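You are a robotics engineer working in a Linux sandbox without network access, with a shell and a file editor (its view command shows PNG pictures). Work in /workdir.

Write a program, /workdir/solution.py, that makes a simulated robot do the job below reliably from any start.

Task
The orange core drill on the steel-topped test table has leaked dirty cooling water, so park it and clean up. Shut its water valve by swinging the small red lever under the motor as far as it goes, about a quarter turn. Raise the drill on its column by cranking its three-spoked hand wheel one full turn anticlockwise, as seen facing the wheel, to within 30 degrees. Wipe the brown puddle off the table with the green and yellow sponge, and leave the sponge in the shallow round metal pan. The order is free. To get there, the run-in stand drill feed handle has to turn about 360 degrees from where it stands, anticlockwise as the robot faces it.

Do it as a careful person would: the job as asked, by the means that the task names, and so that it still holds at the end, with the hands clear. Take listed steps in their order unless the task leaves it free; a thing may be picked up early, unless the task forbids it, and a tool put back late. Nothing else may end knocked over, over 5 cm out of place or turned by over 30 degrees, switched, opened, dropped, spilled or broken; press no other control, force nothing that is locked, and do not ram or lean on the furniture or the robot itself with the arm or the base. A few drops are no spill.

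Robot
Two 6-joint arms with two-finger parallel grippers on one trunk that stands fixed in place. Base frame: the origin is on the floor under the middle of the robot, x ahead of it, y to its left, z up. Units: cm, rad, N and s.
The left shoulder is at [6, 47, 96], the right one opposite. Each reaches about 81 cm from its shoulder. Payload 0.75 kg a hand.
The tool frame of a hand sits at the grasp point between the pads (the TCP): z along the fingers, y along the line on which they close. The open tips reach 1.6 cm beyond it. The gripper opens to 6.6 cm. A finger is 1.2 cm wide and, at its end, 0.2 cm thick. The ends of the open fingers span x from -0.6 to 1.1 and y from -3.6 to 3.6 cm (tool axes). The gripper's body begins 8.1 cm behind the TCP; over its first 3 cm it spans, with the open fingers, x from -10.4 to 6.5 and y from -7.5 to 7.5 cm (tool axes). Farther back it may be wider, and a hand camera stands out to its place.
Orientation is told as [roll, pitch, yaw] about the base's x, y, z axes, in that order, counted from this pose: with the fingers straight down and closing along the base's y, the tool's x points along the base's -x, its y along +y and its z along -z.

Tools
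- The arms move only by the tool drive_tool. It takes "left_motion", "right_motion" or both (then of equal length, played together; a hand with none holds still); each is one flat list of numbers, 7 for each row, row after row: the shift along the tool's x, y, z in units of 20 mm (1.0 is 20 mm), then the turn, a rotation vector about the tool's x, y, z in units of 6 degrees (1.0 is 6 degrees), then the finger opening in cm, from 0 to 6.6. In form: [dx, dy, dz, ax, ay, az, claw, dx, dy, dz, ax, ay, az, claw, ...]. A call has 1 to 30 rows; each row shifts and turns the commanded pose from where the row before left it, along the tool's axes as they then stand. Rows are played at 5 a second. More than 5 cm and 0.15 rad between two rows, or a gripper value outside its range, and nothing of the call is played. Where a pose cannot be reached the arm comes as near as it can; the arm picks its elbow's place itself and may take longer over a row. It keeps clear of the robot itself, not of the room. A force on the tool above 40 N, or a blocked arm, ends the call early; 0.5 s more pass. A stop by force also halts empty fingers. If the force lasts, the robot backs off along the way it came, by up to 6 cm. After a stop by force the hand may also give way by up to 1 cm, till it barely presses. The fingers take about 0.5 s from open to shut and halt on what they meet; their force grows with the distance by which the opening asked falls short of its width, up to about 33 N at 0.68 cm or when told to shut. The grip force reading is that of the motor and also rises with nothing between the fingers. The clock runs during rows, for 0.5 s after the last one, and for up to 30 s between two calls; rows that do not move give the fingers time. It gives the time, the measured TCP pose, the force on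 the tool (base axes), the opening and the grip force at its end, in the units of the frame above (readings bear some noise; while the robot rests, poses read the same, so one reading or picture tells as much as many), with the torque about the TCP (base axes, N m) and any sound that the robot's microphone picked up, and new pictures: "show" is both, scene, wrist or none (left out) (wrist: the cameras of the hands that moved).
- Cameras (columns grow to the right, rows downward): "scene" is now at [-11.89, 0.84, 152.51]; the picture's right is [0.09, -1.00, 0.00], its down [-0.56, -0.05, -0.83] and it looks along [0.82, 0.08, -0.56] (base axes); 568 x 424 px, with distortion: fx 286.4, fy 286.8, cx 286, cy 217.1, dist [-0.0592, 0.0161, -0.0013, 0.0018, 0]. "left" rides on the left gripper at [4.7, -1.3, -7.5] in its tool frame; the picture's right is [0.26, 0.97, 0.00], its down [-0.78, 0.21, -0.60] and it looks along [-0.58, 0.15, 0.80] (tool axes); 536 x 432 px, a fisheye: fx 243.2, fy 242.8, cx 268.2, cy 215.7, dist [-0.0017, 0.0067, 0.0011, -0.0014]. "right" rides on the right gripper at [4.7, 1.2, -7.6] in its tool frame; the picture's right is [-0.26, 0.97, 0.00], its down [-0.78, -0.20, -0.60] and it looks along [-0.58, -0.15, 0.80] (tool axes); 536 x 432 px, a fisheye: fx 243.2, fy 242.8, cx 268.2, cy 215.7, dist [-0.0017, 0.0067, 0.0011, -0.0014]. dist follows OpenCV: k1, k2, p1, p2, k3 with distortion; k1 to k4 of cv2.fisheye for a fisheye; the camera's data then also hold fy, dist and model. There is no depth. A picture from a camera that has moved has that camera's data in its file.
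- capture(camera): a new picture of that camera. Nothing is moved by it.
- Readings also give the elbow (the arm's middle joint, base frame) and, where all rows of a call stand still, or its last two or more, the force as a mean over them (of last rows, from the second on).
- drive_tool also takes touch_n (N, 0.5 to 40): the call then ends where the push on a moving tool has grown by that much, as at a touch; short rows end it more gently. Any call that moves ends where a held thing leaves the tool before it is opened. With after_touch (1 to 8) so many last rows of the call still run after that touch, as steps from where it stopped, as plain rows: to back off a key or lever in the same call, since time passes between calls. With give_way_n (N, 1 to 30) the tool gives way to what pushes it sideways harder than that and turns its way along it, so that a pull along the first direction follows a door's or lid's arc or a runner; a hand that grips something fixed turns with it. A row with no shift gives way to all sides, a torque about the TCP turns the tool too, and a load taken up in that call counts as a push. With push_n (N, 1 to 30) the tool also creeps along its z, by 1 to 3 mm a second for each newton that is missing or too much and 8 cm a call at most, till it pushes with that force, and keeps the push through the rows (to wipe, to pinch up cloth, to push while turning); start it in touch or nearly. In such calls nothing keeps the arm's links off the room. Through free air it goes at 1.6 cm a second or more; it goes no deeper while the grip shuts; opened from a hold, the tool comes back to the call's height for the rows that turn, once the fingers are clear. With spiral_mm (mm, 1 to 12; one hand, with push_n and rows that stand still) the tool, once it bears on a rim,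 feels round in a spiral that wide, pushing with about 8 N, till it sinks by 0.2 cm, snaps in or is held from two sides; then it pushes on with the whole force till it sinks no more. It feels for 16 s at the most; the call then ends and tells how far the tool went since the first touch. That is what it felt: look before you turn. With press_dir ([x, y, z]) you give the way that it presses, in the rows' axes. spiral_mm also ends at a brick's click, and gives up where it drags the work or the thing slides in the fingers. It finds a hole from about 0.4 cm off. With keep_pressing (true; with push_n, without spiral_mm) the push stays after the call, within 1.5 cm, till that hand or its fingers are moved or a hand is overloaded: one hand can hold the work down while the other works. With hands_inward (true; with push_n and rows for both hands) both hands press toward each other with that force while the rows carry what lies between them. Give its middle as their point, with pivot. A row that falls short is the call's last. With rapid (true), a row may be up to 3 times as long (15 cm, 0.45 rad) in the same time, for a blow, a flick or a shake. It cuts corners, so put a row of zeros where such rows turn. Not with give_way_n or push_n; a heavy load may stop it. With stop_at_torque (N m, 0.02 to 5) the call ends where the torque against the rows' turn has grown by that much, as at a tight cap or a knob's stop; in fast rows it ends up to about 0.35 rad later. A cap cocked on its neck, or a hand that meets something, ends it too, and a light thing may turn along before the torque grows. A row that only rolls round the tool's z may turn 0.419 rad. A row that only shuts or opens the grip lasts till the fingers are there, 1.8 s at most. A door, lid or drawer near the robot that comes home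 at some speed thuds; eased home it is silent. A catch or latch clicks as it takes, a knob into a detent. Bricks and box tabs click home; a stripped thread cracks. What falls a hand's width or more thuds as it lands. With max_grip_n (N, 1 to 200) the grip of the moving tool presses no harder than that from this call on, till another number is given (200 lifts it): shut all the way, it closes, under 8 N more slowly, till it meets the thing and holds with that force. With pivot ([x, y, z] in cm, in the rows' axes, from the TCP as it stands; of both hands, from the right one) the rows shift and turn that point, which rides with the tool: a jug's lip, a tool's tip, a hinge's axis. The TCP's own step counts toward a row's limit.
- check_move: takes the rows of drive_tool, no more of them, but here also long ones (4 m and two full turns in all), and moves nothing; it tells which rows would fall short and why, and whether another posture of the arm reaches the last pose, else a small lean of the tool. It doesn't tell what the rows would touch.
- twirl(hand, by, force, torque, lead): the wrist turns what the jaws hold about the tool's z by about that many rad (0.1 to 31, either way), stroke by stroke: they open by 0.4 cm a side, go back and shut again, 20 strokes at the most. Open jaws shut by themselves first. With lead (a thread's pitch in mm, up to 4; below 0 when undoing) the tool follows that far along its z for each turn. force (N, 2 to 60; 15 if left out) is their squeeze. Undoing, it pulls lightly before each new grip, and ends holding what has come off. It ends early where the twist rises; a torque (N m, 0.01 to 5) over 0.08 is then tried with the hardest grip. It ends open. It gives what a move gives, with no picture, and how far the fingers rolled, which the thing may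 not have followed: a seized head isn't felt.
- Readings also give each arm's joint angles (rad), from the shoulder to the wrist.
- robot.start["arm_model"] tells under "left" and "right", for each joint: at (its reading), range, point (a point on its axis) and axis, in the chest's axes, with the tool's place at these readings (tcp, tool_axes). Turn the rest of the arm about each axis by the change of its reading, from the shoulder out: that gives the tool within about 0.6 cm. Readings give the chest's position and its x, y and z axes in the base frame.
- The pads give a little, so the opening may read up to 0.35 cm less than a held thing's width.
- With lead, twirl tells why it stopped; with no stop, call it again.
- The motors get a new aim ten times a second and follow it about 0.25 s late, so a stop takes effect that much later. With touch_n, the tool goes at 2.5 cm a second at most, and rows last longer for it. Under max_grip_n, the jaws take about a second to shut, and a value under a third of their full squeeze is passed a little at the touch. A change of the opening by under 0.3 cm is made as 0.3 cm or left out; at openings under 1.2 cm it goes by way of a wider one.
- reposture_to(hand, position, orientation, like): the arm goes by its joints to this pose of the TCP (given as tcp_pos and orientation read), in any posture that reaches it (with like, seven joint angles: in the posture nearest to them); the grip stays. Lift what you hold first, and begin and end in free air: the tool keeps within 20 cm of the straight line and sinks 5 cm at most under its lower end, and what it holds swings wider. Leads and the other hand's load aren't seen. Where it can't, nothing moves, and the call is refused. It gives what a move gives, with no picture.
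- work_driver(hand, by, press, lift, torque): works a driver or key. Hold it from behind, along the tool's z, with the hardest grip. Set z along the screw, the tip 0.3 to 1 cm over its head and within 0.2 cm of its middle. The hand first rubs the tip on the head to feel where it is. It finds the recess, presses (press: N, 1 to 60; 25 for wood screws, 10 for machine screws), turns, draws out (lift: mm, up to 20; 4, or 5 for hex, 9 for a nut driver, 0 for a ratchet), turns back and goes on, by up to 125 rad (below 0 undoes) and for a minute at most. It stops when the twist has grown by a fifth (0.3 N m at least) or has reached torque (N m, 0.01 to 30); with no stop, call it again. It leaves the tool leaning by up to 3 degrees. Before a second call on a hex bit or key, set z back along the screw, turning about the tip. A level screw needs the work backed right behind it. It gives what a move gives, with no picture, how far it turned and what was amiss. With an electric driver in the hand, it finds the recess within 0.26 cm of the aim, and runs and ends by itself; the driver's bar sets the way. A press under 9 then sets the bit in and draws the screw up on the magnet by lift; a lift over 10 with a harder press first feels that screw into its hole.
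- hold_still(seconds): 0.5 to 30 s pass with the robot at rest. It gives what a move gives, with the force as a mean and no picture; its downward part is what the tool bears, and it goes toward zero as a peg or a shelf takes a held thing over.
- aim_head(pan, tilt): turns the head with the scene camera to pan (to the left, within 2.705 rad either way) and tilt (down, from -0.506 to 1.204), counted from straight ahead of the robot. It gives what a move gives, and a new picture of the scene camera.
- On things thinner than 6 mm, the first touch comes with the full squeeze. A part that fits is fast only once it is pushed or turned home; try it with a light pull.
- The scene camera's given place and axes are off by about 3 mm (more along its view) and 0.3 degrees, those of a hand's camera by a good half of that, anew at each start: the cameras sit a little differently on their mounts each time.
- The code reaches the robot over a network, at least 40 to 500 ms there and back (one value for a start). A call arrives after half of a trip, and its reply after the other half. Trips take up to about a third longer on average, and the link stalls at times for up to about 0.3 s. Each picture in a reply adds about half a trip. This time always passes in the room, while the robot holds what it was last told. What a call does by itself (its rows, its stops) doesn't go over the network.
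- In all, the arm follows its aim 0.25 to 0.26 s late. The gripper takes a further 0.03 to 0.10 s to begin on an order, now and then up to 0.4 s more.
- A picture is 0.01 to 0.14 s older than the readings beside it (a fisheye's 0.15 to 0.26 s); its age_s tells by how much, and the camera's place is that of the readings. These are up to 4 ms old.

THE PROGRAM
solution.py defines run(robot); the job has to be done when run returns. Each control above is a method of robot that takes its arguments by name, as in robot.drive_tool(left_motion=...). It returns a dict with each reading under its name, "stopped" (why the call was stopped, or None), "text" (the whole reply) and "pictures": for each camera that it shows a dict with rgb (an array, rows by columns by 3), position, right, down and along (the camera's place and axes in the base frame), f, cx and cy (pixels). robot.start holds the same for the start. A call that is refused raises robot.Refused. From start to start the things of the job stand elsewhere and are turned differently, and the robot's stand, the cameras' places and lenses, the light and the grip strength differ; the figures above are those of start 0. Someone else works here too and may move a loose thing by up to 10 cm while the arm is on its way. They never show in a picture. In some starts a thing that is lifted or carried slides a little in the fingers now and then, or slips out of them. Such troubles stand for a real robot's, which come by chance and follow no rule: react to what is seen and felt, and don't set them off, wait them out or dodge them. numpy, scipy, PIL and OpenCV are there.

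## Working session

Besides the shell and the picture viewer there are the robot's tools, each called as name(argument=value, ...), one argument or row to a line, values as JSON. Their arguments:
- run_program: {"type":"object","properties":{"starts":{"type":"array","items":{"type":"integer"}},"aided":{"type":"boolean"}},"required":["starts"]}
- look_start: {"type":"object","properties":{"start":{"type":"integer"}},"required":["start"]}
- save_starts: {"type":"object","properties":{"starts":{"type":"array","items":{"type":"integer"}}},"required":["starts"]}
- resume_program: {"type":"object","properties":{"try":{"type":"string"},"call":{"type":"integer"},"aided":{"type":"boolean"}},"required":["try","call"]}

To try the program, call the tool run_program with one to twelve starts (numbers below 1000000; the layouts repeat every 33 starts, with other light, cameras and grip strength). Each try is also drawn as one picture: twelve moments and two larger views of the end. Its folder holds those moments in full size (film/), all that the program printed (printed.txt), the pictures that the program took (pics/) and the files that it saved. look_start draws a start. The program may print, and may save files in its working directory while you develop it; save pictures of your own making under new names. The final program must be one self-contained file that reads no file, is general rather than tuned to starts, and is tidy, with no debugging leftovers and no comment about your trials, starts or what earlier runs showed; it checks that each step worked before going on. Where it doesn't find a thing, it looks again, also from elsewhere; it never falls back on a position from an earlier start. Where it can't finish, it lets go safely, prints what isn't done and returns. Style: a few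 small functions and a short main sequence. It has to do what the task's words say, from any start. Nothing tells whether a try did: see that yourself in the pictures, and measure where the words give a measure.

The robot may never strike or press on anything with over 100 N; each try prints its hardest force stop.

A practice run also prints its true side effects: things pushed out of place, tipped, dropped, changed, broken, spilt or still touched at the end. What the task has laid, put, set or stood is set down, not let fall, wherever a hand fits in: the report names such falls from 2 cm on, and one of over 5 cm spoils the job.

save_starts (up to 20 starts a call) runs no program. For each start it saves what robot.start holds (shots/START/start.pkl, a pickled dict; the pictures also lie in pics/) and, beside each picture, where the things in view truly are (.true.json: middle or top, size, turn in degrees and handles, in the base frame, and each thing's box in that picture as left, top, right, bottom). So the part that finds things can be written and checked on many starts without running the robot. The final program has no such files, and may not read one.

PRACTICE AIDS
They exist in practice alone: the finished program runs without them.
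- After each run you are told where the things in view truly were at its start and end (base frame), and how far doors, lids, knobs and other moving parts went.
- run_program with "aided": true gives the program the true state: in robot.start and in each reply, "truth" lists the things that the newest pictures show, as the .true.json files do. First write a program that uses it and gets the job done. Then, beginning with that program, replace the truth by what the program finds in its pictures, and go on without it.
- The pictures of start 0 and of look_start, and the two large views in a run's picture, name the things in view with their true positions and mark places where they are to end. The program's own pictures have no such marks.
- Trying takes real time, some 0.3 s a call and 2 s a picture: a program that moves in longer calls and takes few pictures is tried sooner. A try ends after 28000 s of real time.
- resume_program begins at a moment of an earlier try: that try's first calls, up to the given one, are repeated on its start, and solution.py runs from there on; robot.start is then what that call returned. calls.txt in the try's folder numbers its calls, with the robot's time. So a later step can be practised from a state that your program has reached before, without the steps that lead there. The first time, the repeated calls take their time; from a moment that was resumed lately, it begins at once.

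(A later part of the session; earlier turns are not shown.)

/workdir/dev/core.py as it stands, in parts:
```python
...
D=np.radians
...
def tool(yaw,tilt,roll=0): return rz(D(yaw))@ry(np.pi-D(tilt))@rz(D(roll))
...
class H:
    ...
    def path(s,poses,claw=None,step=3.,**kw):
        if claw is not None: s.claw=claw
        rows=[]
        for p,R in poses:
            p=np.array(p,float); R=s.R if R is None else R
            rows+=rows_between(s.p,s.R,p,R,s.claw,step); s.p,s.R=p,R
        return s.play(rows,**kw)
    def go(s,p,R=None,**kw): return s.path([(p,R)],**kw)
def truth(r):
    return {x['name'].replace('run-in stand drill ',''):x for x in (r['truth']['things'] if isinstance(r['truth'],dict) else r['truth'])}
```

```bash
cd /workdir; ls runs/004_start0 runs/004_start0/*/; head -c 3500 runs/004_start0/printed.txt | tail -c 2300; cat runs/004_start0/calls.txt | cut -c1-150
cat > dev/mont.py <<'E'
import sys,glob
from PIL import Image,ImageDraw
def mont(files,out,cols=3,scale=1.0,crop=None):
    ims=[Image.open(f).convert('RGB') for f in files]
    if crop: ims=[i.crop(crop) for i in ims]
    ims=[i.resize((int(i.width*scale),int(i.height*scale)),Image.BICUBIC) for i in ims]
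    w=max(i.width for i in ims);h=max(i.height for i in ims)
    W=Image.new('RGB',(w*cols,h*((len(ims)+cols-1)//cols)))
    for k,i in enumerate(ims):
        ImageDraw.Draw(i).text((3,3),'/'.join(files[k].split('/')[-3::2]),fill=(255,255,0))
        W.paste(i,((k%cols)*w,(k//cols)*h))
    W.save(out)
if __name__=='__main__':
    cols=int(sys.argv[1]);scale=float(sys.argv[2]);mont(sys.argv[3:],'/workdir/pics/m.png',cols,scale)
E
python3 dev/mont.py 4 1 $(ls runs/004_start0/pics/*_right.png runs/004_start0/pics/*_left.png)
```

```text
runs/004_start0:
calls.txt
film
film.png
pics
printed.txt
solution.py

runs/004_start0/film/:
00_0s.png
01_4s.png
02_9s.png
03_10s.png
04_12s.png
05_18s.png
06_21s.png
07_23s.png
08_26s.png
09_29s.png
10_32s.png
11_32s.png

runs/004_start0/pics/:
000_left.json
000_left.png
000_right.json
000_right.png
000_scene.json
000_scene.png
003_right.json
003_right.png
003_scene.json
003_scene.png
006_right.json
006_right.png
006_scene.json
006_scene.png
007_right.json
007_right.png
007_scene.json
007_scene.png
008_right.json
008_right.png
008_scene.json
008_scene.png
010_left.json
010_left.png
010_scene.json
010_scene.png
011_left.json
011_left.png
011_scene.json
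011_scene.png
012_left.json
012_left.png
012_scene.json
012_scene.png
013_left.json
013_left.png
013_scene.json
013_scene.png
014_scene.json
014_scene.png
015_scene.json
015_scene.png
016_scene.json
016_scene.png
 cmd [ 30.1 -47.  115.8] err [-0.01  0.    0.  ] rot [0. 0. 0.] F [-0.8, 0.7, -2.1] op 6.6 0.1 q [0, -19, 0, 91, 0, 109, 0] 
right t 2.0 cmd [ 30.1 -47.  115.8] err [-0.01  0.    0.01] rot [ 0.   0.1 -0. ] F [-0.8, 0.3, -1.4] op 6.6 0.1 q [0, -19, 0, 91, 0, 109, 0] 
right t 4.5 cmd [ 42. -35. 100.] err [-0.14 -0.2   0.62] rot [ 0.7 -0.1 -1.1] F [0.0, 1.6, 5.5] op 6.6 0.0 q [33, -18, 0, 139, -85, 29, 103] 
clock: 4.5
left_tcp_pos: [30.01, 46.95, 115.81]
left_orientation: [0.0, 0.009, 0.001]
left_force: [-0.3, 0.5, -1.1]
left_ft_torque: [-0.02, -0.24, -0.01]
left_opening: 6.6
left_grip_force: 0.1
left_joint angles: [0.002, -0.337, 0.0, 1.585, 0.0, 1.901, 0.003]
left_elbow: [1.7, 46.99, 126.32]
right_tcp_pos: [41.86, -35.2, 100.62]
right_orientation: [0.023, -1.049, -0.039]
right_force: [0.0, 1.6, 5.5]
right_ft_torque: [-0.15, -0.05, -0.41]
right_opening: 6.6
right_grip_force: 0.0
right_joint angles: [0.572, -0.307, 0.0, 2.433, -1.482, 0.501, 1.801]
right_elbow: [3.11, -48.8, 126.39]
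right joints allow a turn about the tool's z of: [1.222, -4.887]
chest position: [0.01, 0.0, 96.0]
chest axes: [[1.0, 0.0, 0.0], [0.0, 1.0, 0.0], [0.0, 0.0, 1.0]]
head pan, tilt: [0.094, 0.597]
dict_keys(['stopped', 'text', 'clock', 'left_tcp_pos', 'left_orientation', 'left_force', 'left_ft_torque', 'left_opening', 'left_grip_force', 'left_joint angles', 'left_elbow', 'right_tcp_pos', 'right_orientation', 'right_force', 'right_ft_torque', 'right_opening', 'right_grip_force', 'right_joint angles', 'right_elbow', "right joints allow a turn about the tool's z of", 'chest position', 'chest axes', 'head pan, tilt', 'truth', 'pictures'])
right t 5.7 cmd [ 42. -35. 100.] err [-0.11 -0.07  0.49] rot [ 0.2 -0.6 -0.3] F [-0.5, -0.4, 4.5] op 6.6 0.0 q [33, -17, 0, 140, -87, 28, 105] 
right t 6.7 cmd [ 42. -35. 100.] err [-0.12 -0.07  0.46] rot [ 0.2 -0.6 -0.2] F [-1.3, -0.3, 3.9] op 6.6 0.1 q [33, -17, 0, 140, -87, 28, 105] 
right t 8.5 cmd [ 52. -33.  88.] err [-0.31 -0.06  0.08] rot [-0.2  0.7  0.3] F [-9.9, -3.3, 7.2] op 6.6 0.1 q [27, 19, 0, 130, -139, 38, 158] 
right t 10.1 cmd [ 62. -35.  88.] err [-0.32 -0.01  0.02] rot [-0.   0.4  0.1] F [-13.4, -2.1, 4.4] op 6.6 0.0 q [18, 29, 0, 110, -144, 27, 155] 
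right t 12.4 cmd [ 50. -25. 105.] err [ 0.16 -0.09 -1.9 ] rot [-1.6  1.5 -0.1] F [0.9,1 1.0 s drive_tool
2 2.0 s drive_tool
3 4.5 s drive_tool
4 5.7 s drive_tool
5 6.7 s drive_tool
6 8.5 s drive_tool
7 10.1 s drive_tool
8 12.4 s drive_tool
9 15.1 s drive_tool
10 18.1 s drive_tool
11 19.9 s drive_tool
12 21.4 s drive_tool
13 23.1 s drive_tool
14 25.6 s drive_tool
15 28.9 s drive_tool
16 32.3 s drive_tool
```

View /workdir/pics/m.png

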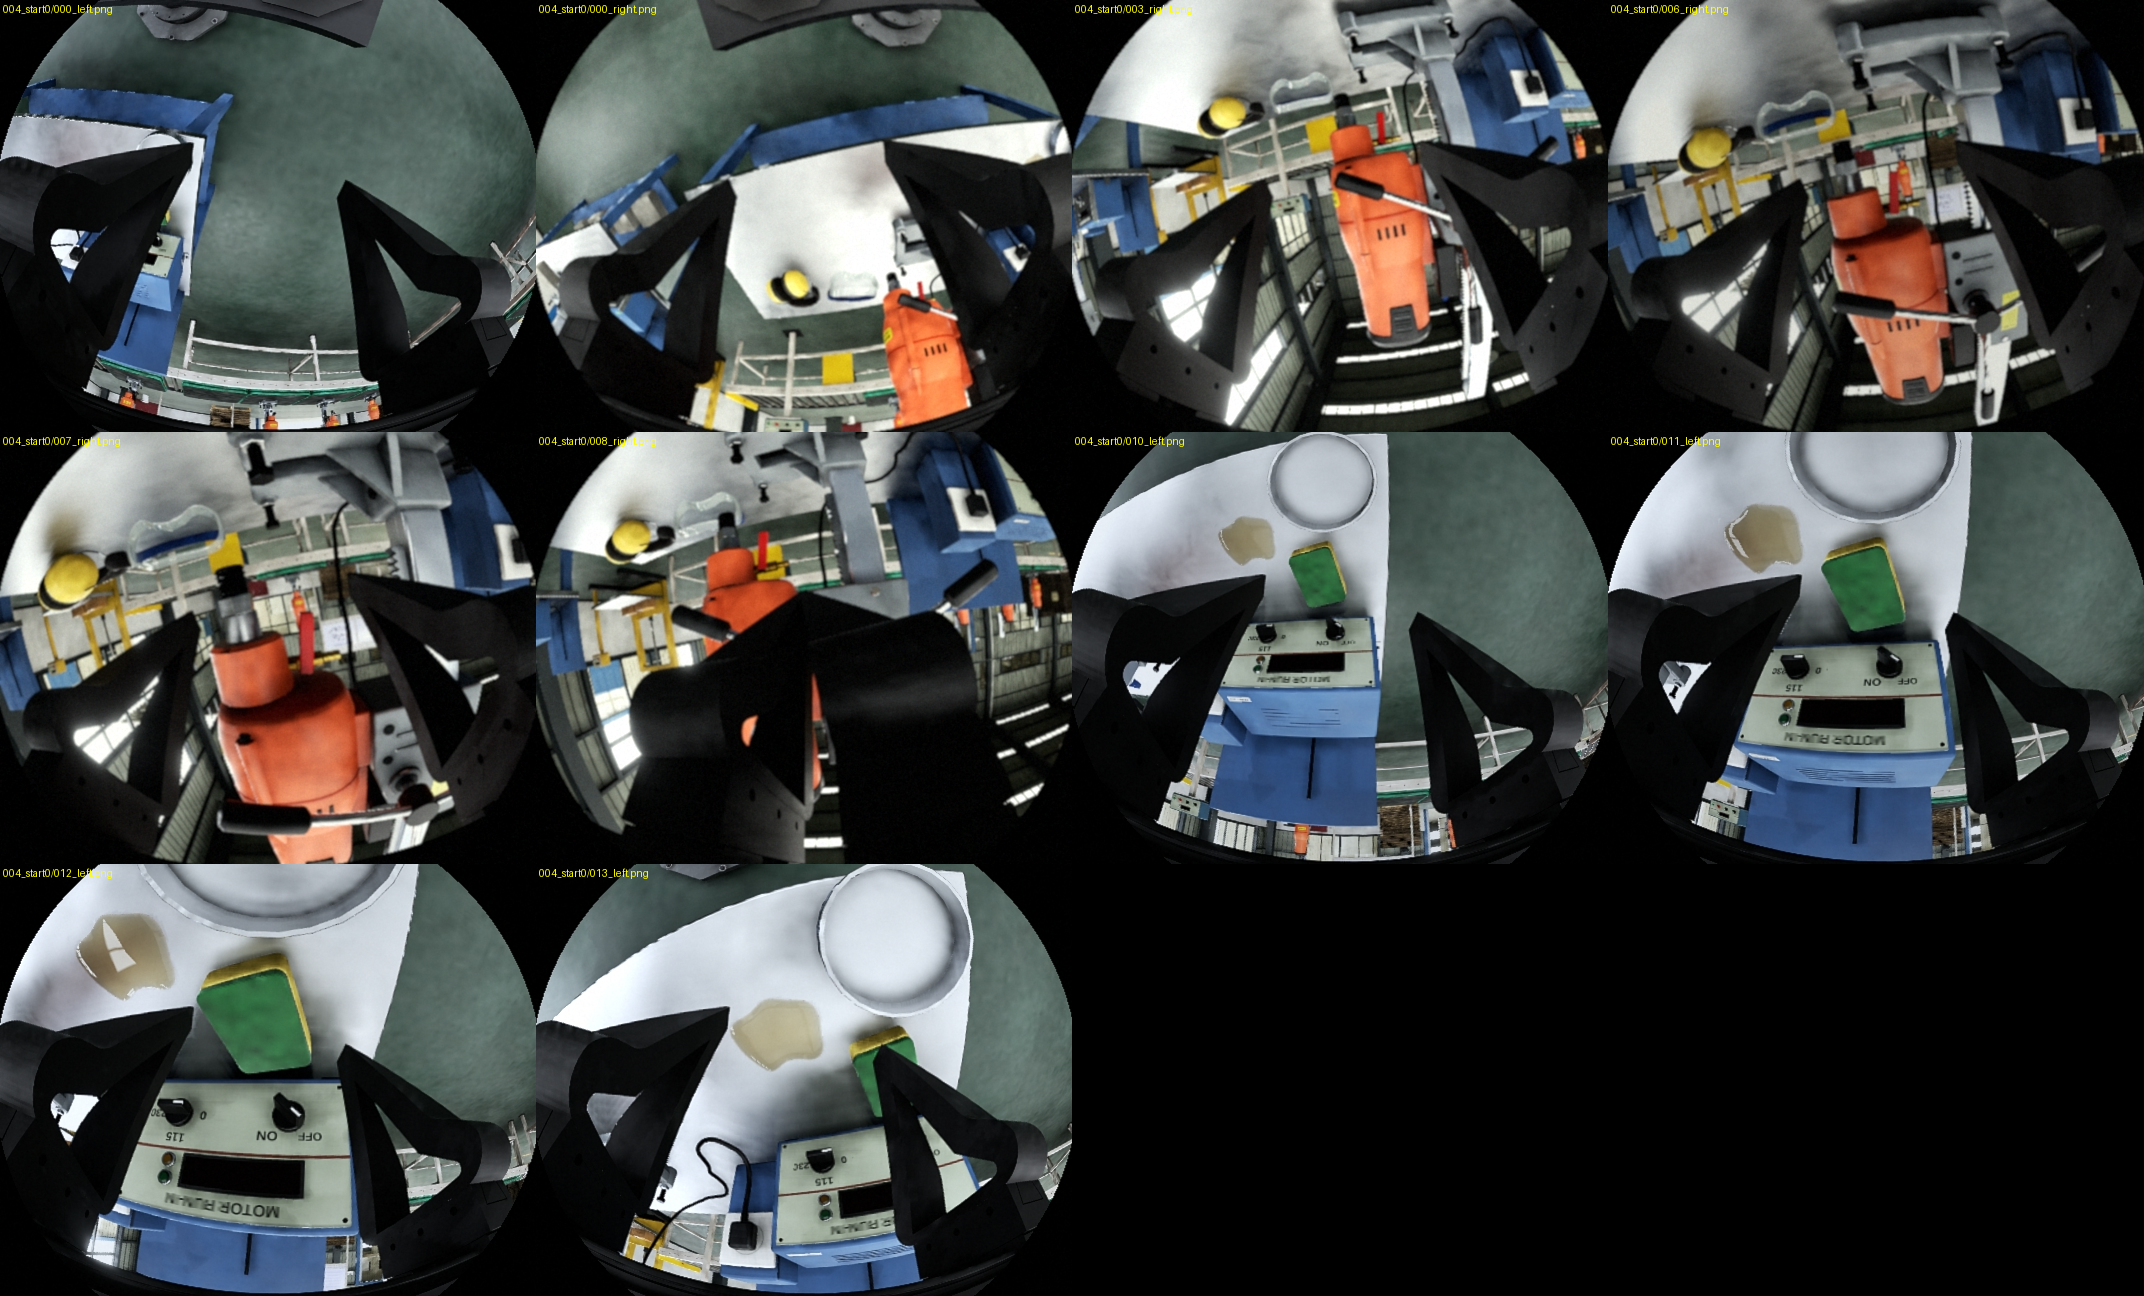

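```bash
cd /workdir; python3 -c "
import sys; sys.path.insert(0,'dev')
from mont import mont
mont([f'runs/004_start0/pics/{n}_scene.png' for n in ('007','012','014','016')],'pics/m.png',2,2.0)
"
```

```text
(no output)
```

View /workdir/pics/m.png

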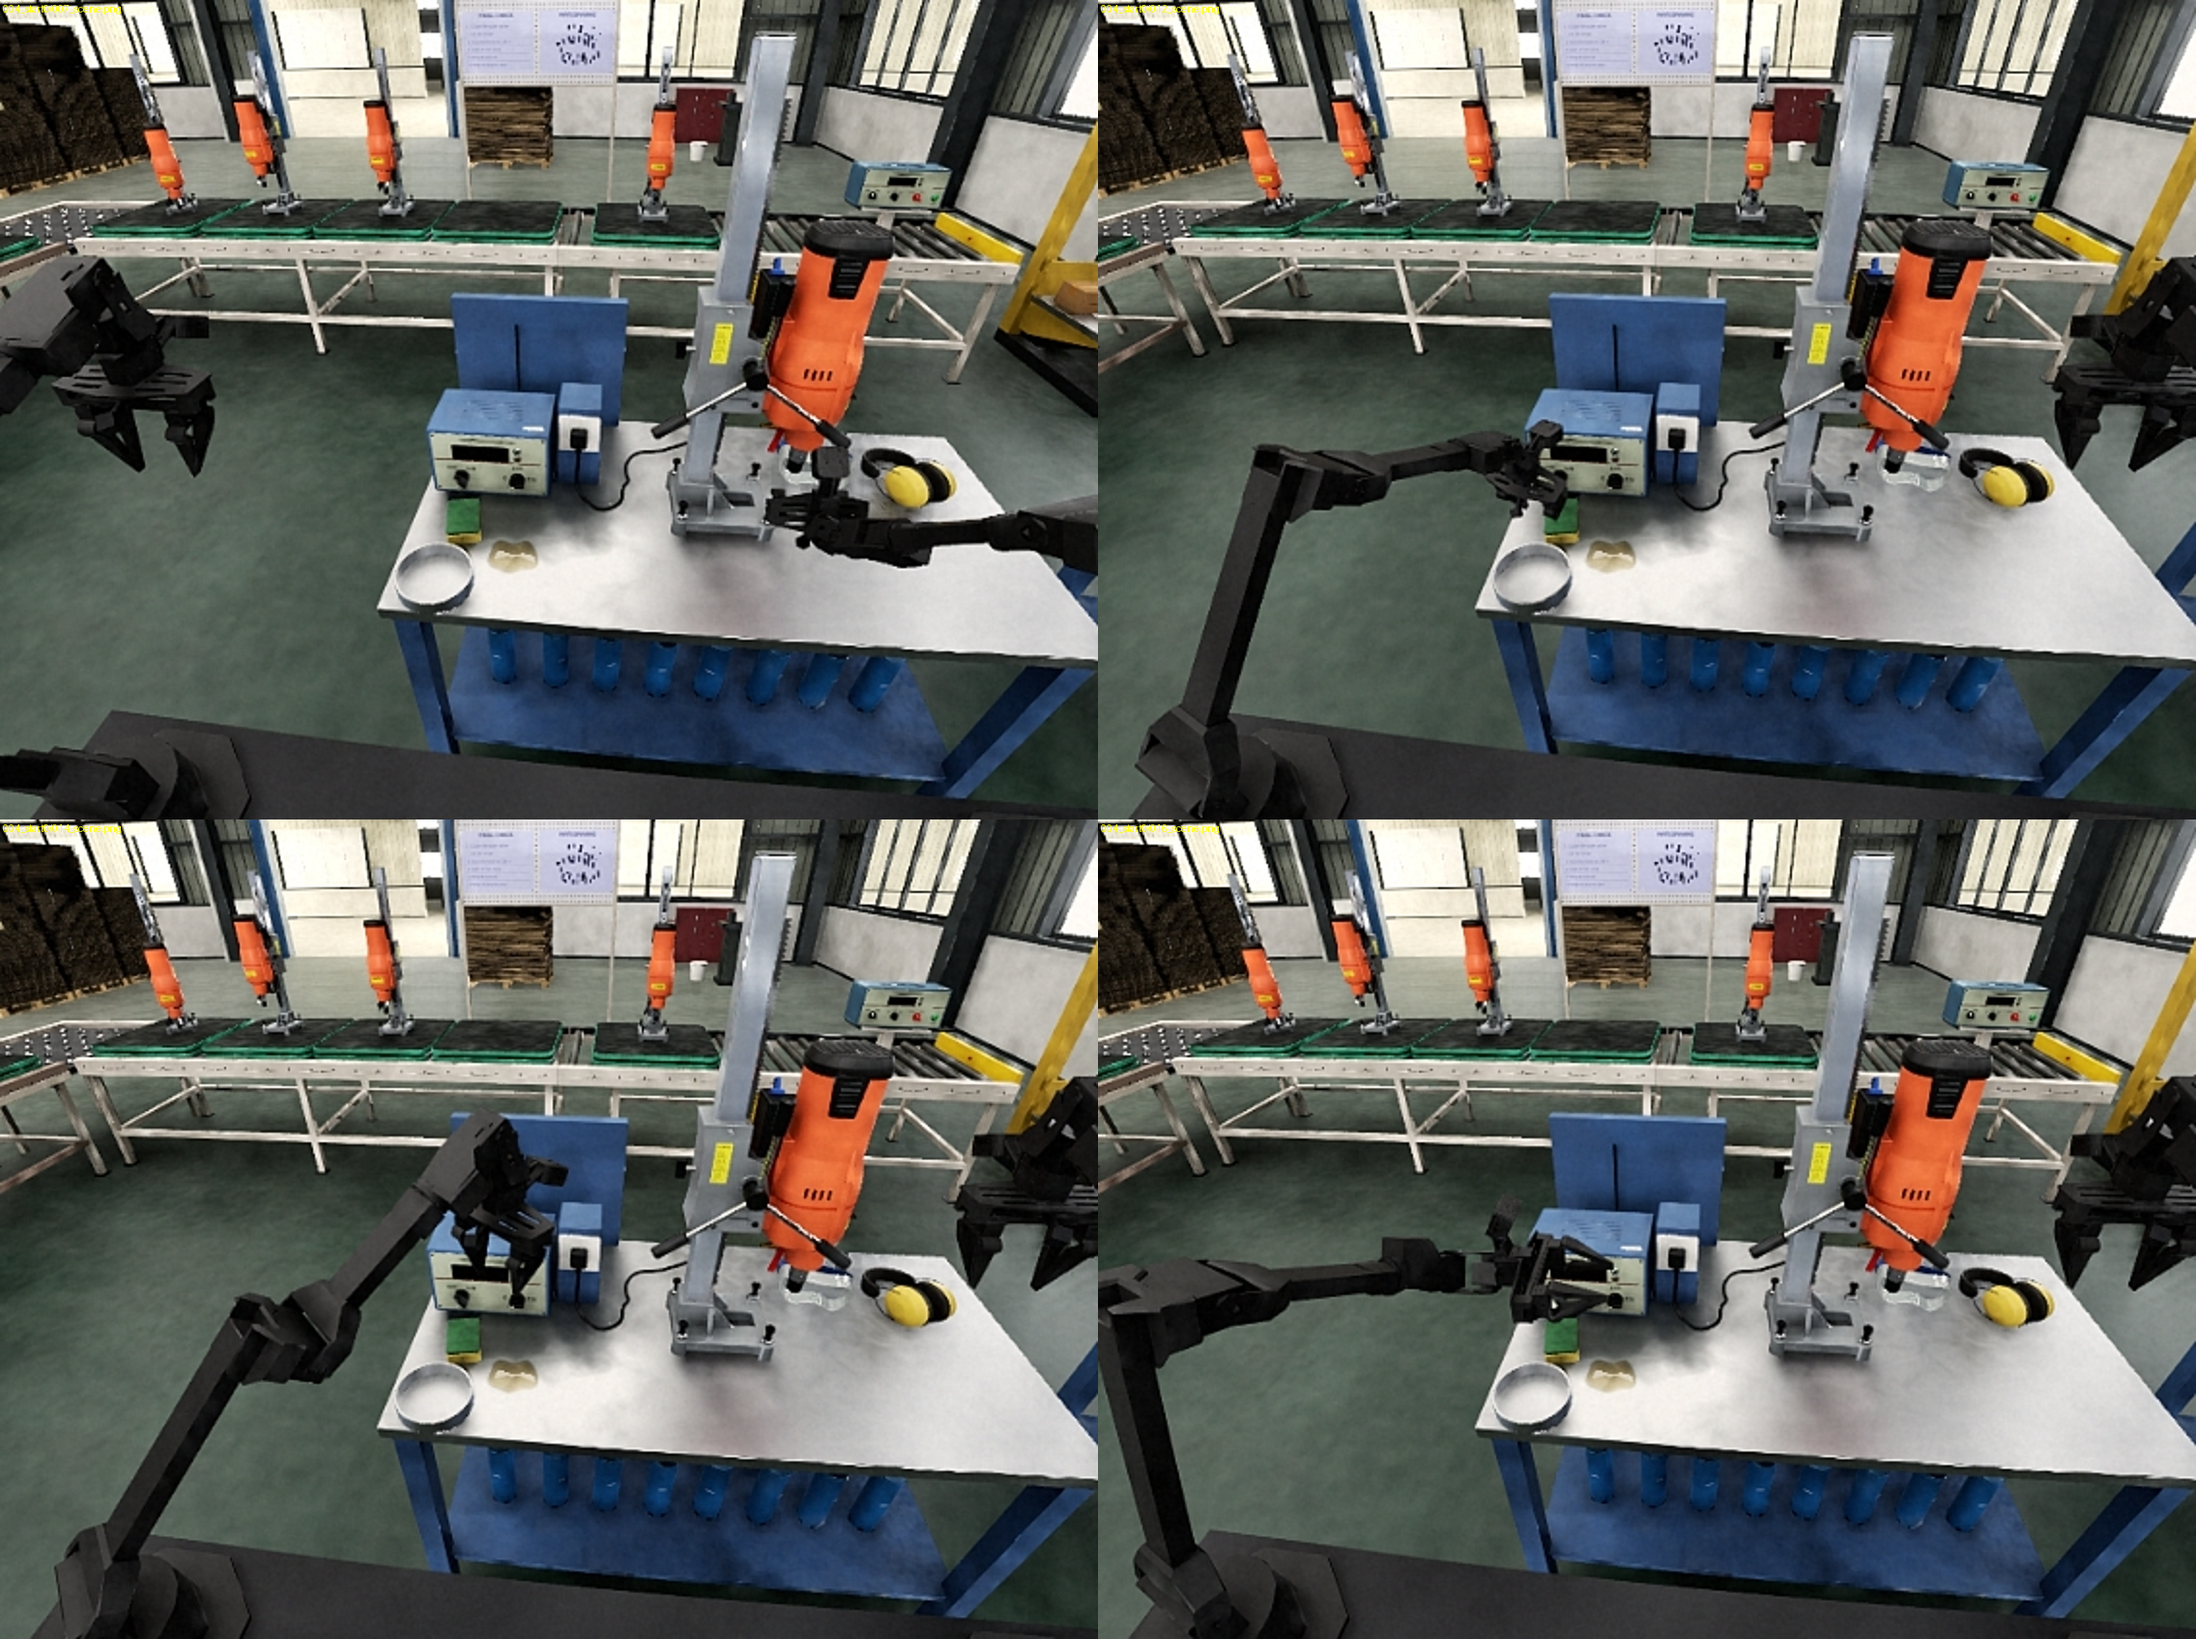

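View /workdir/runs/004_start0/film.png

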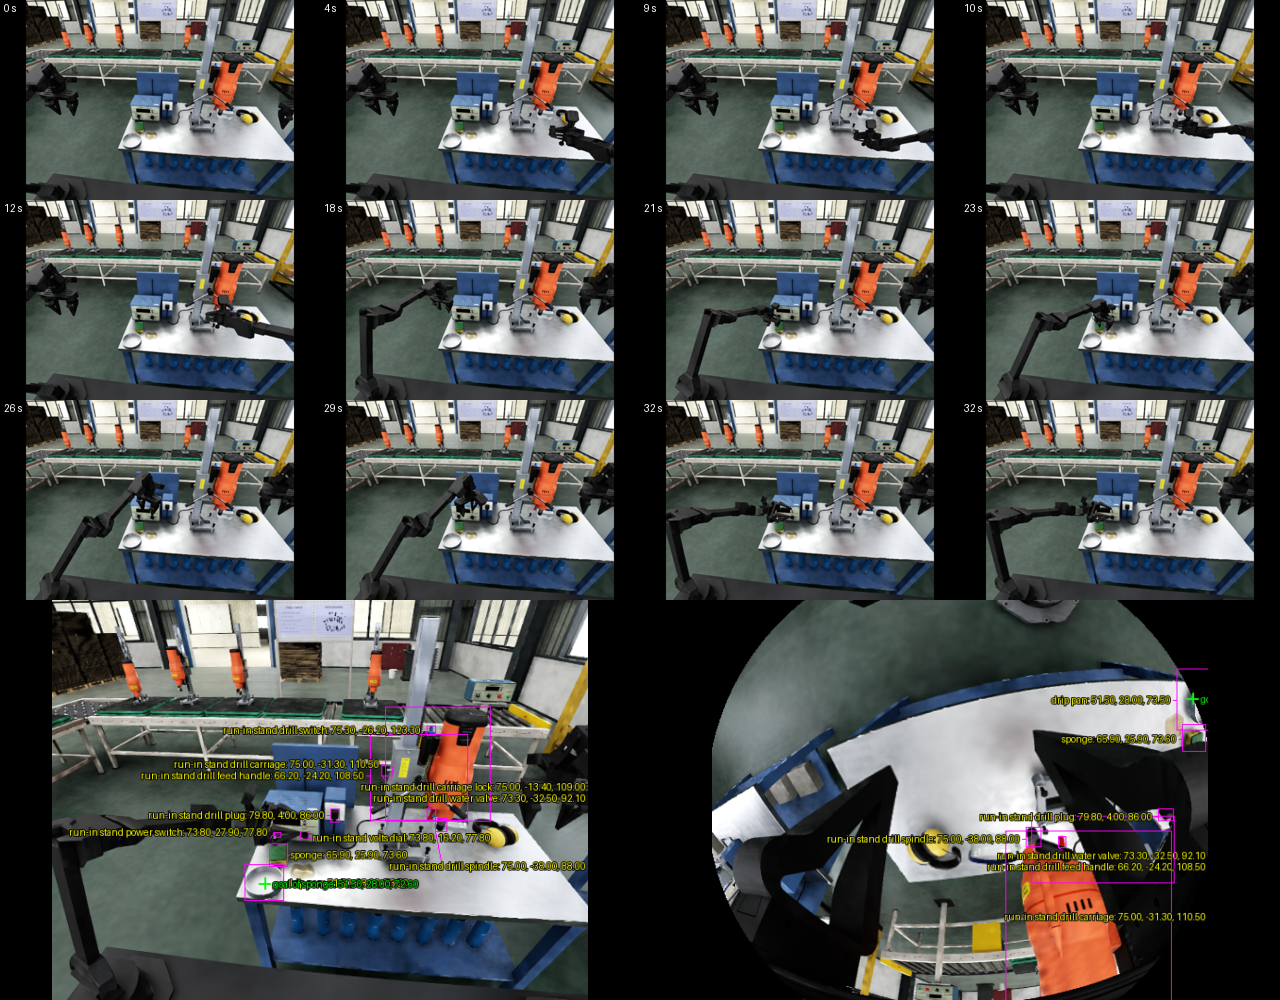

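```bash
cd /workdir; cat > dev/e2.py <<'E'
def run(robot):
    R=H(robot,'right')
    T=truth(robot.start); w=T['feed handle']; piv=np.array(w['pivot'])
    O=tool(0,90)
    def at(th,r,x,hub): return np.array([x,piv[1]+r*np.sin(D(th)),hub+r*np.cos(D(th))])
    hub=piv[2]
    R.go([45,-35,112],tool(0,60),claw=0)
    R.go(at(-15,15,55,hub),O,show='both')
    R.go(at(-15,15,64.5,hub),O,show='both')
    k=0.;th=-15
    while th<345:
        r=R.path([(at(t,15,64.5,hub+k*(t-th)),O) for t in th+np.arange(1,6)*6.],show='scene'); th+=30
        w=truth(r)['feed handle']; hub=w['pivot'][2]
        if abs(w['now'])>20:k=(hub-piv[2])/abs(w['now'])
        print('   th',th,'wheel',w['now'],'hub',hub,'k*360',k*360)
        if r['stopped']: break
    R.go(R.p+[-10,0,0],O,show='both')
    r=robot.hold_still(seconds=5)
    r=robot.capture(camera='scene'); print(truth(r)['feed handle'],truth(r).get('water valve'))
E
cat dev/core.py dev/e2.py > solution.py
```

```text
(no output)
```

run_program(
  starts=[0],
  aided=true,
)

```text
start 0: the program ran to its end; ended at 15 s after 7 calls; force stops 1, the hardest at 40 N; side effects: sponge was laid on the spill, not wiped over it; picture: runs/005_start0/film.png
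truly, at the start (base frame, cm): run-in stand drill water valve middle [73.3, -32.5, 92.1], turned to 80.0 degrees (shut 0.0, open 80.0); run-in stand drill feed handle middle [66.2, -24.2, 108.5], turned to 0.1 degrees (shut 0.0, open 360.0); sponge middle [65.9, 25.9, 73.6]; drip pan middle [51.5, 28.0, 73.5], turned -90.0 degrees
truly, at the end (base frame, cm): run-in stand drill water valve middle [73.3, -32.5, 92.2], turned to 80.0 degrees (shut 0.0, open 80.0); run-in stand drill feed handle middle [66.2, -24.2, 108.6], turned to -4.1 degrees (shut 0.0, open 360.0); sponge middle [65.9, 25.9, 73.6]; drip pan middle [51.5, 28.0, 73.5], turned -90.0 degrees; run-in stand drill switch middle [75.3, -26.2, 123.4], turned to -25.0 degrees (shut -25.0, open 25.0); run-in stand drill carriage middle [75.0, -31.3, 110.6], slid to 0.1 (shut 0.0, open 26.0); run-in stand drill carriage lock middle [75.0, -13.4, 109.1], turned to 0.0 degrees (shut 0.0, open 180.0); run-in stand drill spindle middle [75.0, -38.0, 88.1], turned to 0.0 degrees (shut 0.0, open 360.0)
truly, parts that move: run-in stand drill water valve turns from 0 (shut) to 80 (open) degrees: 80 at the start, 80 to 80 on the way, 80 at the end; run-in stand drill feed handle turns from 0 (shut) to 360 (open) degrees: 0.1 at the start, -4.1 to 0.1 on the way, -4.1 at the end; run-in stand drill carriage slides from 0 (shut) to 260 (open) mm: -0 at the start, -0 to 1 on the way, 1 at the end; run-in stand drill switch turns from -25 (shut) to 25 (open) degrees: -25 at the start, -25 to -25 on the way, -25 at the end; run-in stand drill carriage lock turns from 0 (shut) to 180 (open) degrees: 0 at the start, 0 to 0 on the way, 0 at the end; run-in stand drill spindle turns from 0 (shut) to 360 (open) degrees: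 0 at the start, 0 to 0 on the way, 0 at the end
right t 2.4 cmd [ 45. -35. 112.] err [-0.18 -0.19  0.52] rot [ 0.3 -0.1 -0.4] F [1.1, 0.1, 7.8] op 0.0 26.0 q [29, -21, 0, 118, -46, 36, 56] 
right t 4.2 cmd [ 55.  -28.1 123. ] err [-0.34 -0.1  -0.49] rot [-0.3  1.  -0.1] F [-10.7, -8.5, -5.3] op 0.0 26.2 q [33, -3, 0, 99, -98, 34, 100] 
right t 5.8 cmd [ 64.5 -28.1 123. ] err [-0.37  0.15 -0.29] rot [-0.5  0.5 -0. ] F [-16.6, -6.0, -4.4] op 0.0 25.6 q [27, 13, 0, 79, -92, 27, 92] 
right t 7.2 cmd [ 64.5 -20.3 123. ] err [ 0.2  -6.53 -0.41] rot [-0.3  1.  -1.6] F [12.5, 8.5, 3.6] op 0.0 0.1 q [28, 16, 0, 75, -89, 30, 89] stopped in row 4 (right hand): the force on the tool passed its limit at 40 N (the readings are from after the stop); the commanded pose is now the measured one
   th 15 wheel -4.1 hub 108.6 k*360 0.0
right t 8.7 cmd [ 54.5 -20.3 123. ] err [ 0.55 -6.08 -0.6 ] rot [-0.8  1.3 -1.4] F [14.7, 8.1, 5.3] op 0.0 0.1 q [36, 0, 0, 96, -96, 37, 97] 
{'name': 'run-in stand drill feed handle', 'centre': [66.2, -24.2, 108.6], 'handles': [[63.2, -23.1, 123.6], [63.2, -37.7, 102.0], [63.2, -11.8, 100.2]], 'moves': 'turns', 'axis': [1.0, 0.0, 0.0], 'pivot': [75.0, -24.2, 108.6], 'now': -4.1, 'shut_open': [0.0, 360.0]} {'name': 'run-in stand drill water valve', 'centre': [73.3, -32.5, 92.2], 'handles': [[73.3, -32.3, 90.9]], 'moves': 'turns', 'axis': [-1.0, 0.0, 0.0], 'pivot': [73.4, -33.0, 94.3], 'now': 80.0, 'shut_open': [0.0, 80.0]}
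```

```bash
cd /workdir; ls runs/005_start0/pics/*.png; python3 -c "
from PIL import Image
d='runs/005_start0/pics/'
W=Image.new('RGB',(1608,432+480))
for k,n in enumerate(['002_right','003_right','005_right']): W.paste(Image.open(d+n+'.png'),(k*536,0))
for k,n in enumerate(['003_scene','004_scene']): W.paste(Image.open(d+n+'.png').crop((310,90,568,250)).resize((774,480),Image.BICUBIC),(k*800,432))
W.save('pics/m.png')"
```

```text
runs/005_start0/pics/000_left.png
runs/005_start0/pics/000_right.png
runs/005_start0/pics/000_scene.png
runs/005_start0/pics/002_right.png
runs/005_start0/pics/002_scene.png
runs/005_start0/pics/003_right.png
runs/005_start0/pics/003_scene.png
runs/005_start0/pics/004_scene.png
runs/005_start0/pics/005_right.png
runs/005_start0/pics/005_scene.png
runs/005_start0/pics/008_scene.png
```

View /workdir/pics/m.png

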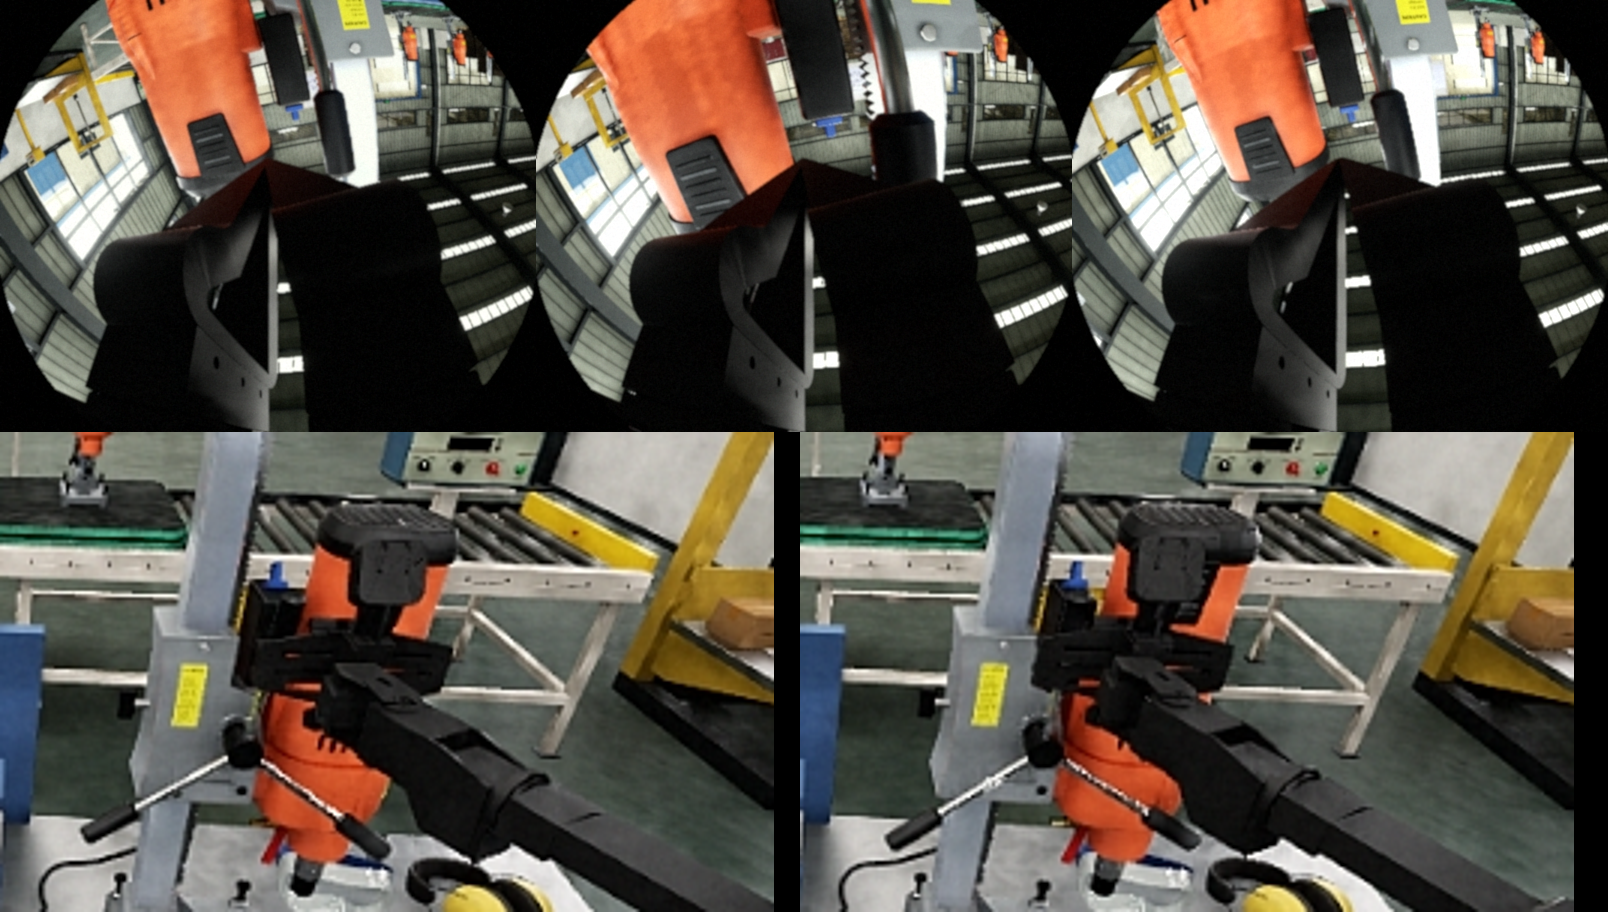

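```bash
cd /workdir; cat > dev/e3.py <<'E'
def run(robot):
    R=H(robot,'right')
    T=truth(robot.start); w=T['feed handle']; piv=np.array(w['pivot'])
    O=tool(10,60)
    def at(th,r,x,hub): return np.array([x,piv[1]+r*np.sin(D(th)),hub+r*np.cos(D(th))])
    hub=piv[2]
    R.go([45,-35,112],tool(0,60),claw=0)
    R.go(at(-12,17,55,hub),O)
    R.go(at(-12,17,64,hub),O,show='both',step=1)
    th=-12
    while th<40:
        r=R.path([(at(t,17,64,hub+t*9/360),O) for t in th+np.arange(1,4)*1.]); th+=3
        w=truth(r)['feed handle']
        print('   th',th,'wheel',w['now'],'hub',w['pivot'][2],r['right_ft_torque'])
        if r['stopped']: break
    robot.capture(camera='right')
    R.go(R.p+[-10,0,0],O,show='both')
    r=robot.hold_still(seconds=5)
    r=robot.capture(camera='scene'); print(truth(r)['feed handle'])
E
cat dev/core.py dev/e3.py > solution.py
```

```text
(no output)
```

run_program(
  starts=[0],
  aided=true,
)

```text
start 0: the program ran to its end; ended at 36 s after 25 calls; force stops 0; side effects: sponge was laid on the spill, not wiped over it; picture: runs/006_start0/film.png
truly, at the start (base frame, cm): run-in stand drill water valve middle [73.3, -32.5, 92.1], turned to 80.0 degrees (shut 0.0, open 80.0); run-in stand drill feed handle middle [66.2, -24.2, 108.5], turned to 0.1 degrees (shut 0.0, open 360.0); sponge middle [65.9, 25.9, 73.6]; drip pan middle [51.5, 28.0, 73.5], turned -90.0 degrees
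truly, at the end (base frame, cm): run-in stand drill water valve middle [73.3, -32.5, 92.8], turned to 80.0 degrees (shut 0.0, open 80.0); run-in stand drill feed handle middle [66.2, -24.2, 109.2], turned to -27.0 degrees (shut 0.0, open 360.0); sponge middle [65.9, 25.9, 73.6]; drip pan middle [51.5, 28.0, 73.5], turned -90.0 degrees; run-in stand drill carriage lock middle [75.0, -13.4, 109.7], turned to 0.0 degrees (shut 0.0, open 180.0); run-in stand drill carriage middle [75.0, -31.3, 111.2], slid to 0.66 (shut 0.0, open 26.0); run-in stand drill spindle middle [75.0, -38.0, 88.7], turned to 0.0 degrees (shut 0.0, open 360.0)
truly, parts that move: run-in stand drill water valve turns from 0 (shut) to 80 (open) degrees: 80 at the start, 80 to 80 on the way, 80 at the end; run-in stand drill feed handle turns from 0 (shut) to 360 (open) degrees: 0.1 at the start, -27 to 0.2 on the way, -27 at the end; run-in stand drill carriage slides from 0 (shut) to 260 (open) mm: -0 at the start, -0.1 to 6.6 on the way, 6.6 at the end; run-in stand drill switch turns from -25 (shut) to 25 (open) degrees: -25 at the start, -25 to -25 on the way, -25 at the end; run-in stand drill carriage lock turns from 0 (shut) to 180 (open) degrees: 0 at the start, 0 to 0 on the way, 0 at the end; run-in stand drill spindle turns from 0 (shut) to 360 (open) degrees: 0 at the start, 0 to 0 on the way, 0 at the end
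  -4. ] F [4.2, -13.8, 10.2] op 0.0 25.9 q [25, 35, 0, 16, -19, 70, 14] 
   th 12 wheel -0.4 hub 108.5 [0.02, 0.64, 0.43]
right t 17.6 cmd [ 64.  -19.8 125.3] err [ 0.7  -6.19  0.79] rot [-1.8 -1.4 -4.4] F [-6.3, -22.8, 0.4] op 0.0 25.1 q [25, 36, 0, 15, -19, 71, 15] 
   th 15 wheel -1.4 hub 108.5 [0.22, -0.13, 0.67]
right t 18.4 cmd [ 64.  -18.9 125.1] err [ 0.69 -7.    0.98] rot [-1.8 -1.4 -4.3] F [-5.4, -21.6, 2.0] op 0.0 25.6 q [25, 36, 0, 15, -19, 71, 15] 
   th 18 wheel -1.5 hub 108.5 [0.12, 0.23, 0.45]
right t 19.7 cmd [ 64.  -18.1 124.9] err [ 0.68 -7.77  1.2 ] rot [-1.7 -1.6 -5.2] F [-5.5, -23.7, 3.9] op 0.0 24.9 q [26, 36, 0, 15, -20, 71, 16] 
   th 21 wheel -1.7 hub 108.5 [0.13, 0.36, 0.51]
right t 20.9 cmd [ 64.  -17.3 124.6] err [ 0.7  -8.52  1.47] rot [-1.5 -1.7 -5.5] F [-3.1, -23.9, 7.8] op 0.0 25.3 q [26, 37, 0, 14, -21, 71, 16] 
   th 24 wheel -2.0 hub 108.5 [0.08, 0.73, 0.41]
right t 22.2 cmd [ 64.  -16.5 124.3] err [ 0.9  -7.81  0.77] rot [-1.8 -1.7 -5.1] F [2.4, -19.4, 4.9] op 0.0 25.2 q [28, 39, 0, 11, -22, 72, 17] 
   th 27 wheel -6.7 hub 108.7 [0.04, 0.67, 0.4]
right t 23.4 cmd [ 64.  -15.7 124. ] err [ 0.5  -8.15  2.  ] rot [-0.8 -2.8 -5.1] F [1.3, -19.7, 8.8] op 0.0 25.7 q [28, 39, 0, 11, -22, 71, 18] 
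   th 30 wheel -8.6 hub 108.7 [0.13, 0.77, 0.3]
right t 24.7 cmd [ 64.  -14.9 123.6] err [ 0.49 -8.83  2.39] rot [-0.8 -3.1 -5.5] F [0.9, -22.9, 11.7] op 0.0 25.6 q [28, 39, 0, 11, -23, 71, 18] 
   th 33 wheel -8.9 hub 108.7 [0.1, 0.54, 0.36]
right t 25.9 cmd [ 64.  -14.2 123.2] err [ 0.47 -9.36  2.79] rot [-0.7 -3.3 -5.9] F [-0.5, -25.1, 12.4] op 0.0 25.4 q [29, 39, 0, 10, -24, 71, 19] 
   th 36 wheel -9.6 hub 108.7 [0.04, 0.75, 0.36]
right t 27.1 cmd [ 64.  -13.5 122.7] err [ 0.48 -9.94  3.25] rot [-0.6 -3.6 -6. ] F [-1.7, -27.3, 15.4] op 0.0 24.8 q [29, 39, 0, 11, -24, 71, 19] 
   th 39 wheel -10.0 hub 108.7 [0.06, 0.74, 0.39]
right t 28.4 cmd [ 64.  -12.8 122.2] err [ -0.25 -10.07   5.9 ] rot [ 2.1 -6.5 -6.2] F [-9.1, -32.5, 13.2] op 0.0 25.2 q [30, 36, 0, 15, -25, 67, 23] 
   th 42 wheel -13.2 hub 108.8 [0.53, 0.2, 0.45]
right t 30.0 cmd [ 54.  -12.8 122.2] err [-0.38 -2.81 -1.77] rot [-1.1  1.   0.2] F [16.4, 14.6, 10.7] op 0.0 26.1 q [43, 14, 0, 63, -35, 55, 39] 
{'name': 'run-in stand drill feed handle', 'centre': [66.2, -24.2, 109.2], 'handles': [[63.2, -17.4, 122.5], [63.2, -39.2, 108.4], [63.2, -16.0, 96.6]], 'moves': 'turns', 'axis': [1.0, 0.0, 0.0], 'pivot': [75.0, -24.2, 109.2], 'now': -27.0, 'shut_open': [0.0, 360.0]}
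```

```bash
cd /workdir; head -18 runs/006_start0/printed.txt; ls runs/006_start0/pics/*.png; python3 -c "
from PIL import Image
import glob
d='runs/006_start0/pics/'
W=Image.new('RGB',(1608,432))
for k,n in enumerate(sorted(glob.glob(d+'*right.png'))[1:4]): W.paste(Image.open(n),(k*536,0))
W.save('pics/m.png')"
```

```text
right t 2.4 cmd [ 45. -35. 112.] err [-0.18 -0.19  0.52] rot [ 0.3 -0.1 -0.4] F [1.1, 0.1, 7.8] op 0.0 26.0 q [29, -21, 0, 118, -46, 36, 56] 
right t 4.4 cmd [ 55.  -27.7 125.1] err [-0.38  0.09 -0.29] rot [-0.5  0.2 -0.2] F [-13.8, -6.5, -13.4] op 0.0 26.2 q [28, 2, 0, 70, -20, 51, 22] 
right t 6.9 cmd [ 64.  -27.7 125.1] err [-0.28  0.29 -0.24] rot [-0.3  0.3  0.4] F [-23.0, -8.6, -18.6] op 0.0 25.5 q [22, 23, 0, 39, -12, 59, 12] 
right t 8.3 cmd [ 64.  -26.9 125.1] err [-0.09 -0.1  -0.19] rot [-0.4  0.2  0.2] F [-24.2, -12.6, -18.9] op 0.0 25.5 q [23, 25, 0, 37, -13, 60, 13] 
   th -9 wheel 0.1 hub 108.5 [0.22, -0.4, 0.15]
right t 9.5 cmd [ 64.  -26.  125.3] err [ 0.2  -0.89  0.08] rot [-0.5 -0.  -0.9] F [-24.5, -16.1, -18.5] op 0.0 25.6 q [23, 27, 0, 33, -14, 62, 13] 
   th -6 wheel 0.2 hub 108.5 [0.23, -0.37, 0.21]
right t 10.8 cmd [ 64.  -25.1 125.4] err [ 0.37 -1.55  0.25] rot [-0.6 -0.4 -1.6] F [-21.9, -16.8, -16.4] op 0.0 26.1 q [23, 29, 0, 29, -15, 64, 14] 
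   th -3 wheel 0.2 hub 108.5 [0.24, -0.37, 0.22]
right t 12.0 cmd [ 64.  -24.2 125.5] err [ 0.51 -2.31  0.27] rot [-1.2 -0.1 -2.2] F [-22.5, -20.4, -14.4] op 0.0 25.8 q [24, 32, 0, 23, -16, 67, 13] 
   th 0 wheel 0.2 hub 108.5 [0.29, -0.39, 0.52]
right t 13.3 cmd [ 64.  -23.3 125.6] err [ 0.61 -3.11  0.37] rot [-1.7 -0.3 -2.8] F [-15.4, -20.6, -8.1] op 0.0 25.6 q [24, 34, 0, 18, -17, 70, 13] 
   th 3 wheel 0.0 hub 108.5 [0.25, -0.31, 0.58]
right t 14.3 cmd [ 64.  -22.4 125.6] err [ 0.66 -3.91  0.44] rot [-1.7 -0.5 -3.1] F [-10.5, -20.4, -3.9] op 0.0 26.0 q [25, 35, 0, 17, -17, 70, 13] 
   th 6 wheel -0.1 hub 108.5 [0.21, -0.23, 0.52]
right t 15.6 cmd [ 64.  -21.5 125.5] err [ 0.65 -4.74  0.52] rot [-2.  -0.9 -3.9] F [0.0, -17.3, 5.4] op 0.0 25.2 q [25, 35, 0, 16, -18, 71, 14] 
   th 9 wheel -0.3 hub 108.5 [0.15, 0.11, 0.51]
right t 16.4 cmd [ 64.  -20.7 125.4] err [ 0.67 -5.61  0.59] rot [-1.9 -1.  -4. ] F [4.2, -13.8, 10.2] op 0.0 25.9 q [25, 35, 0, 16, -19, 70, 14] 
runs/006_start0/pics/000_left.png
runs/006_start0/pics/000_right.png
runs/006_start0/pics/000_scene.png
runs/006_start0/pics/003_right.png
runs/006_start0/pics/003_scene.png
runs/006_start0/pics/025_right.png
runs/006_start0/pics/027_right.png
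runs/006_start0/pics/027_scene.png
runs/006_start0/pics/030_scene.png
```

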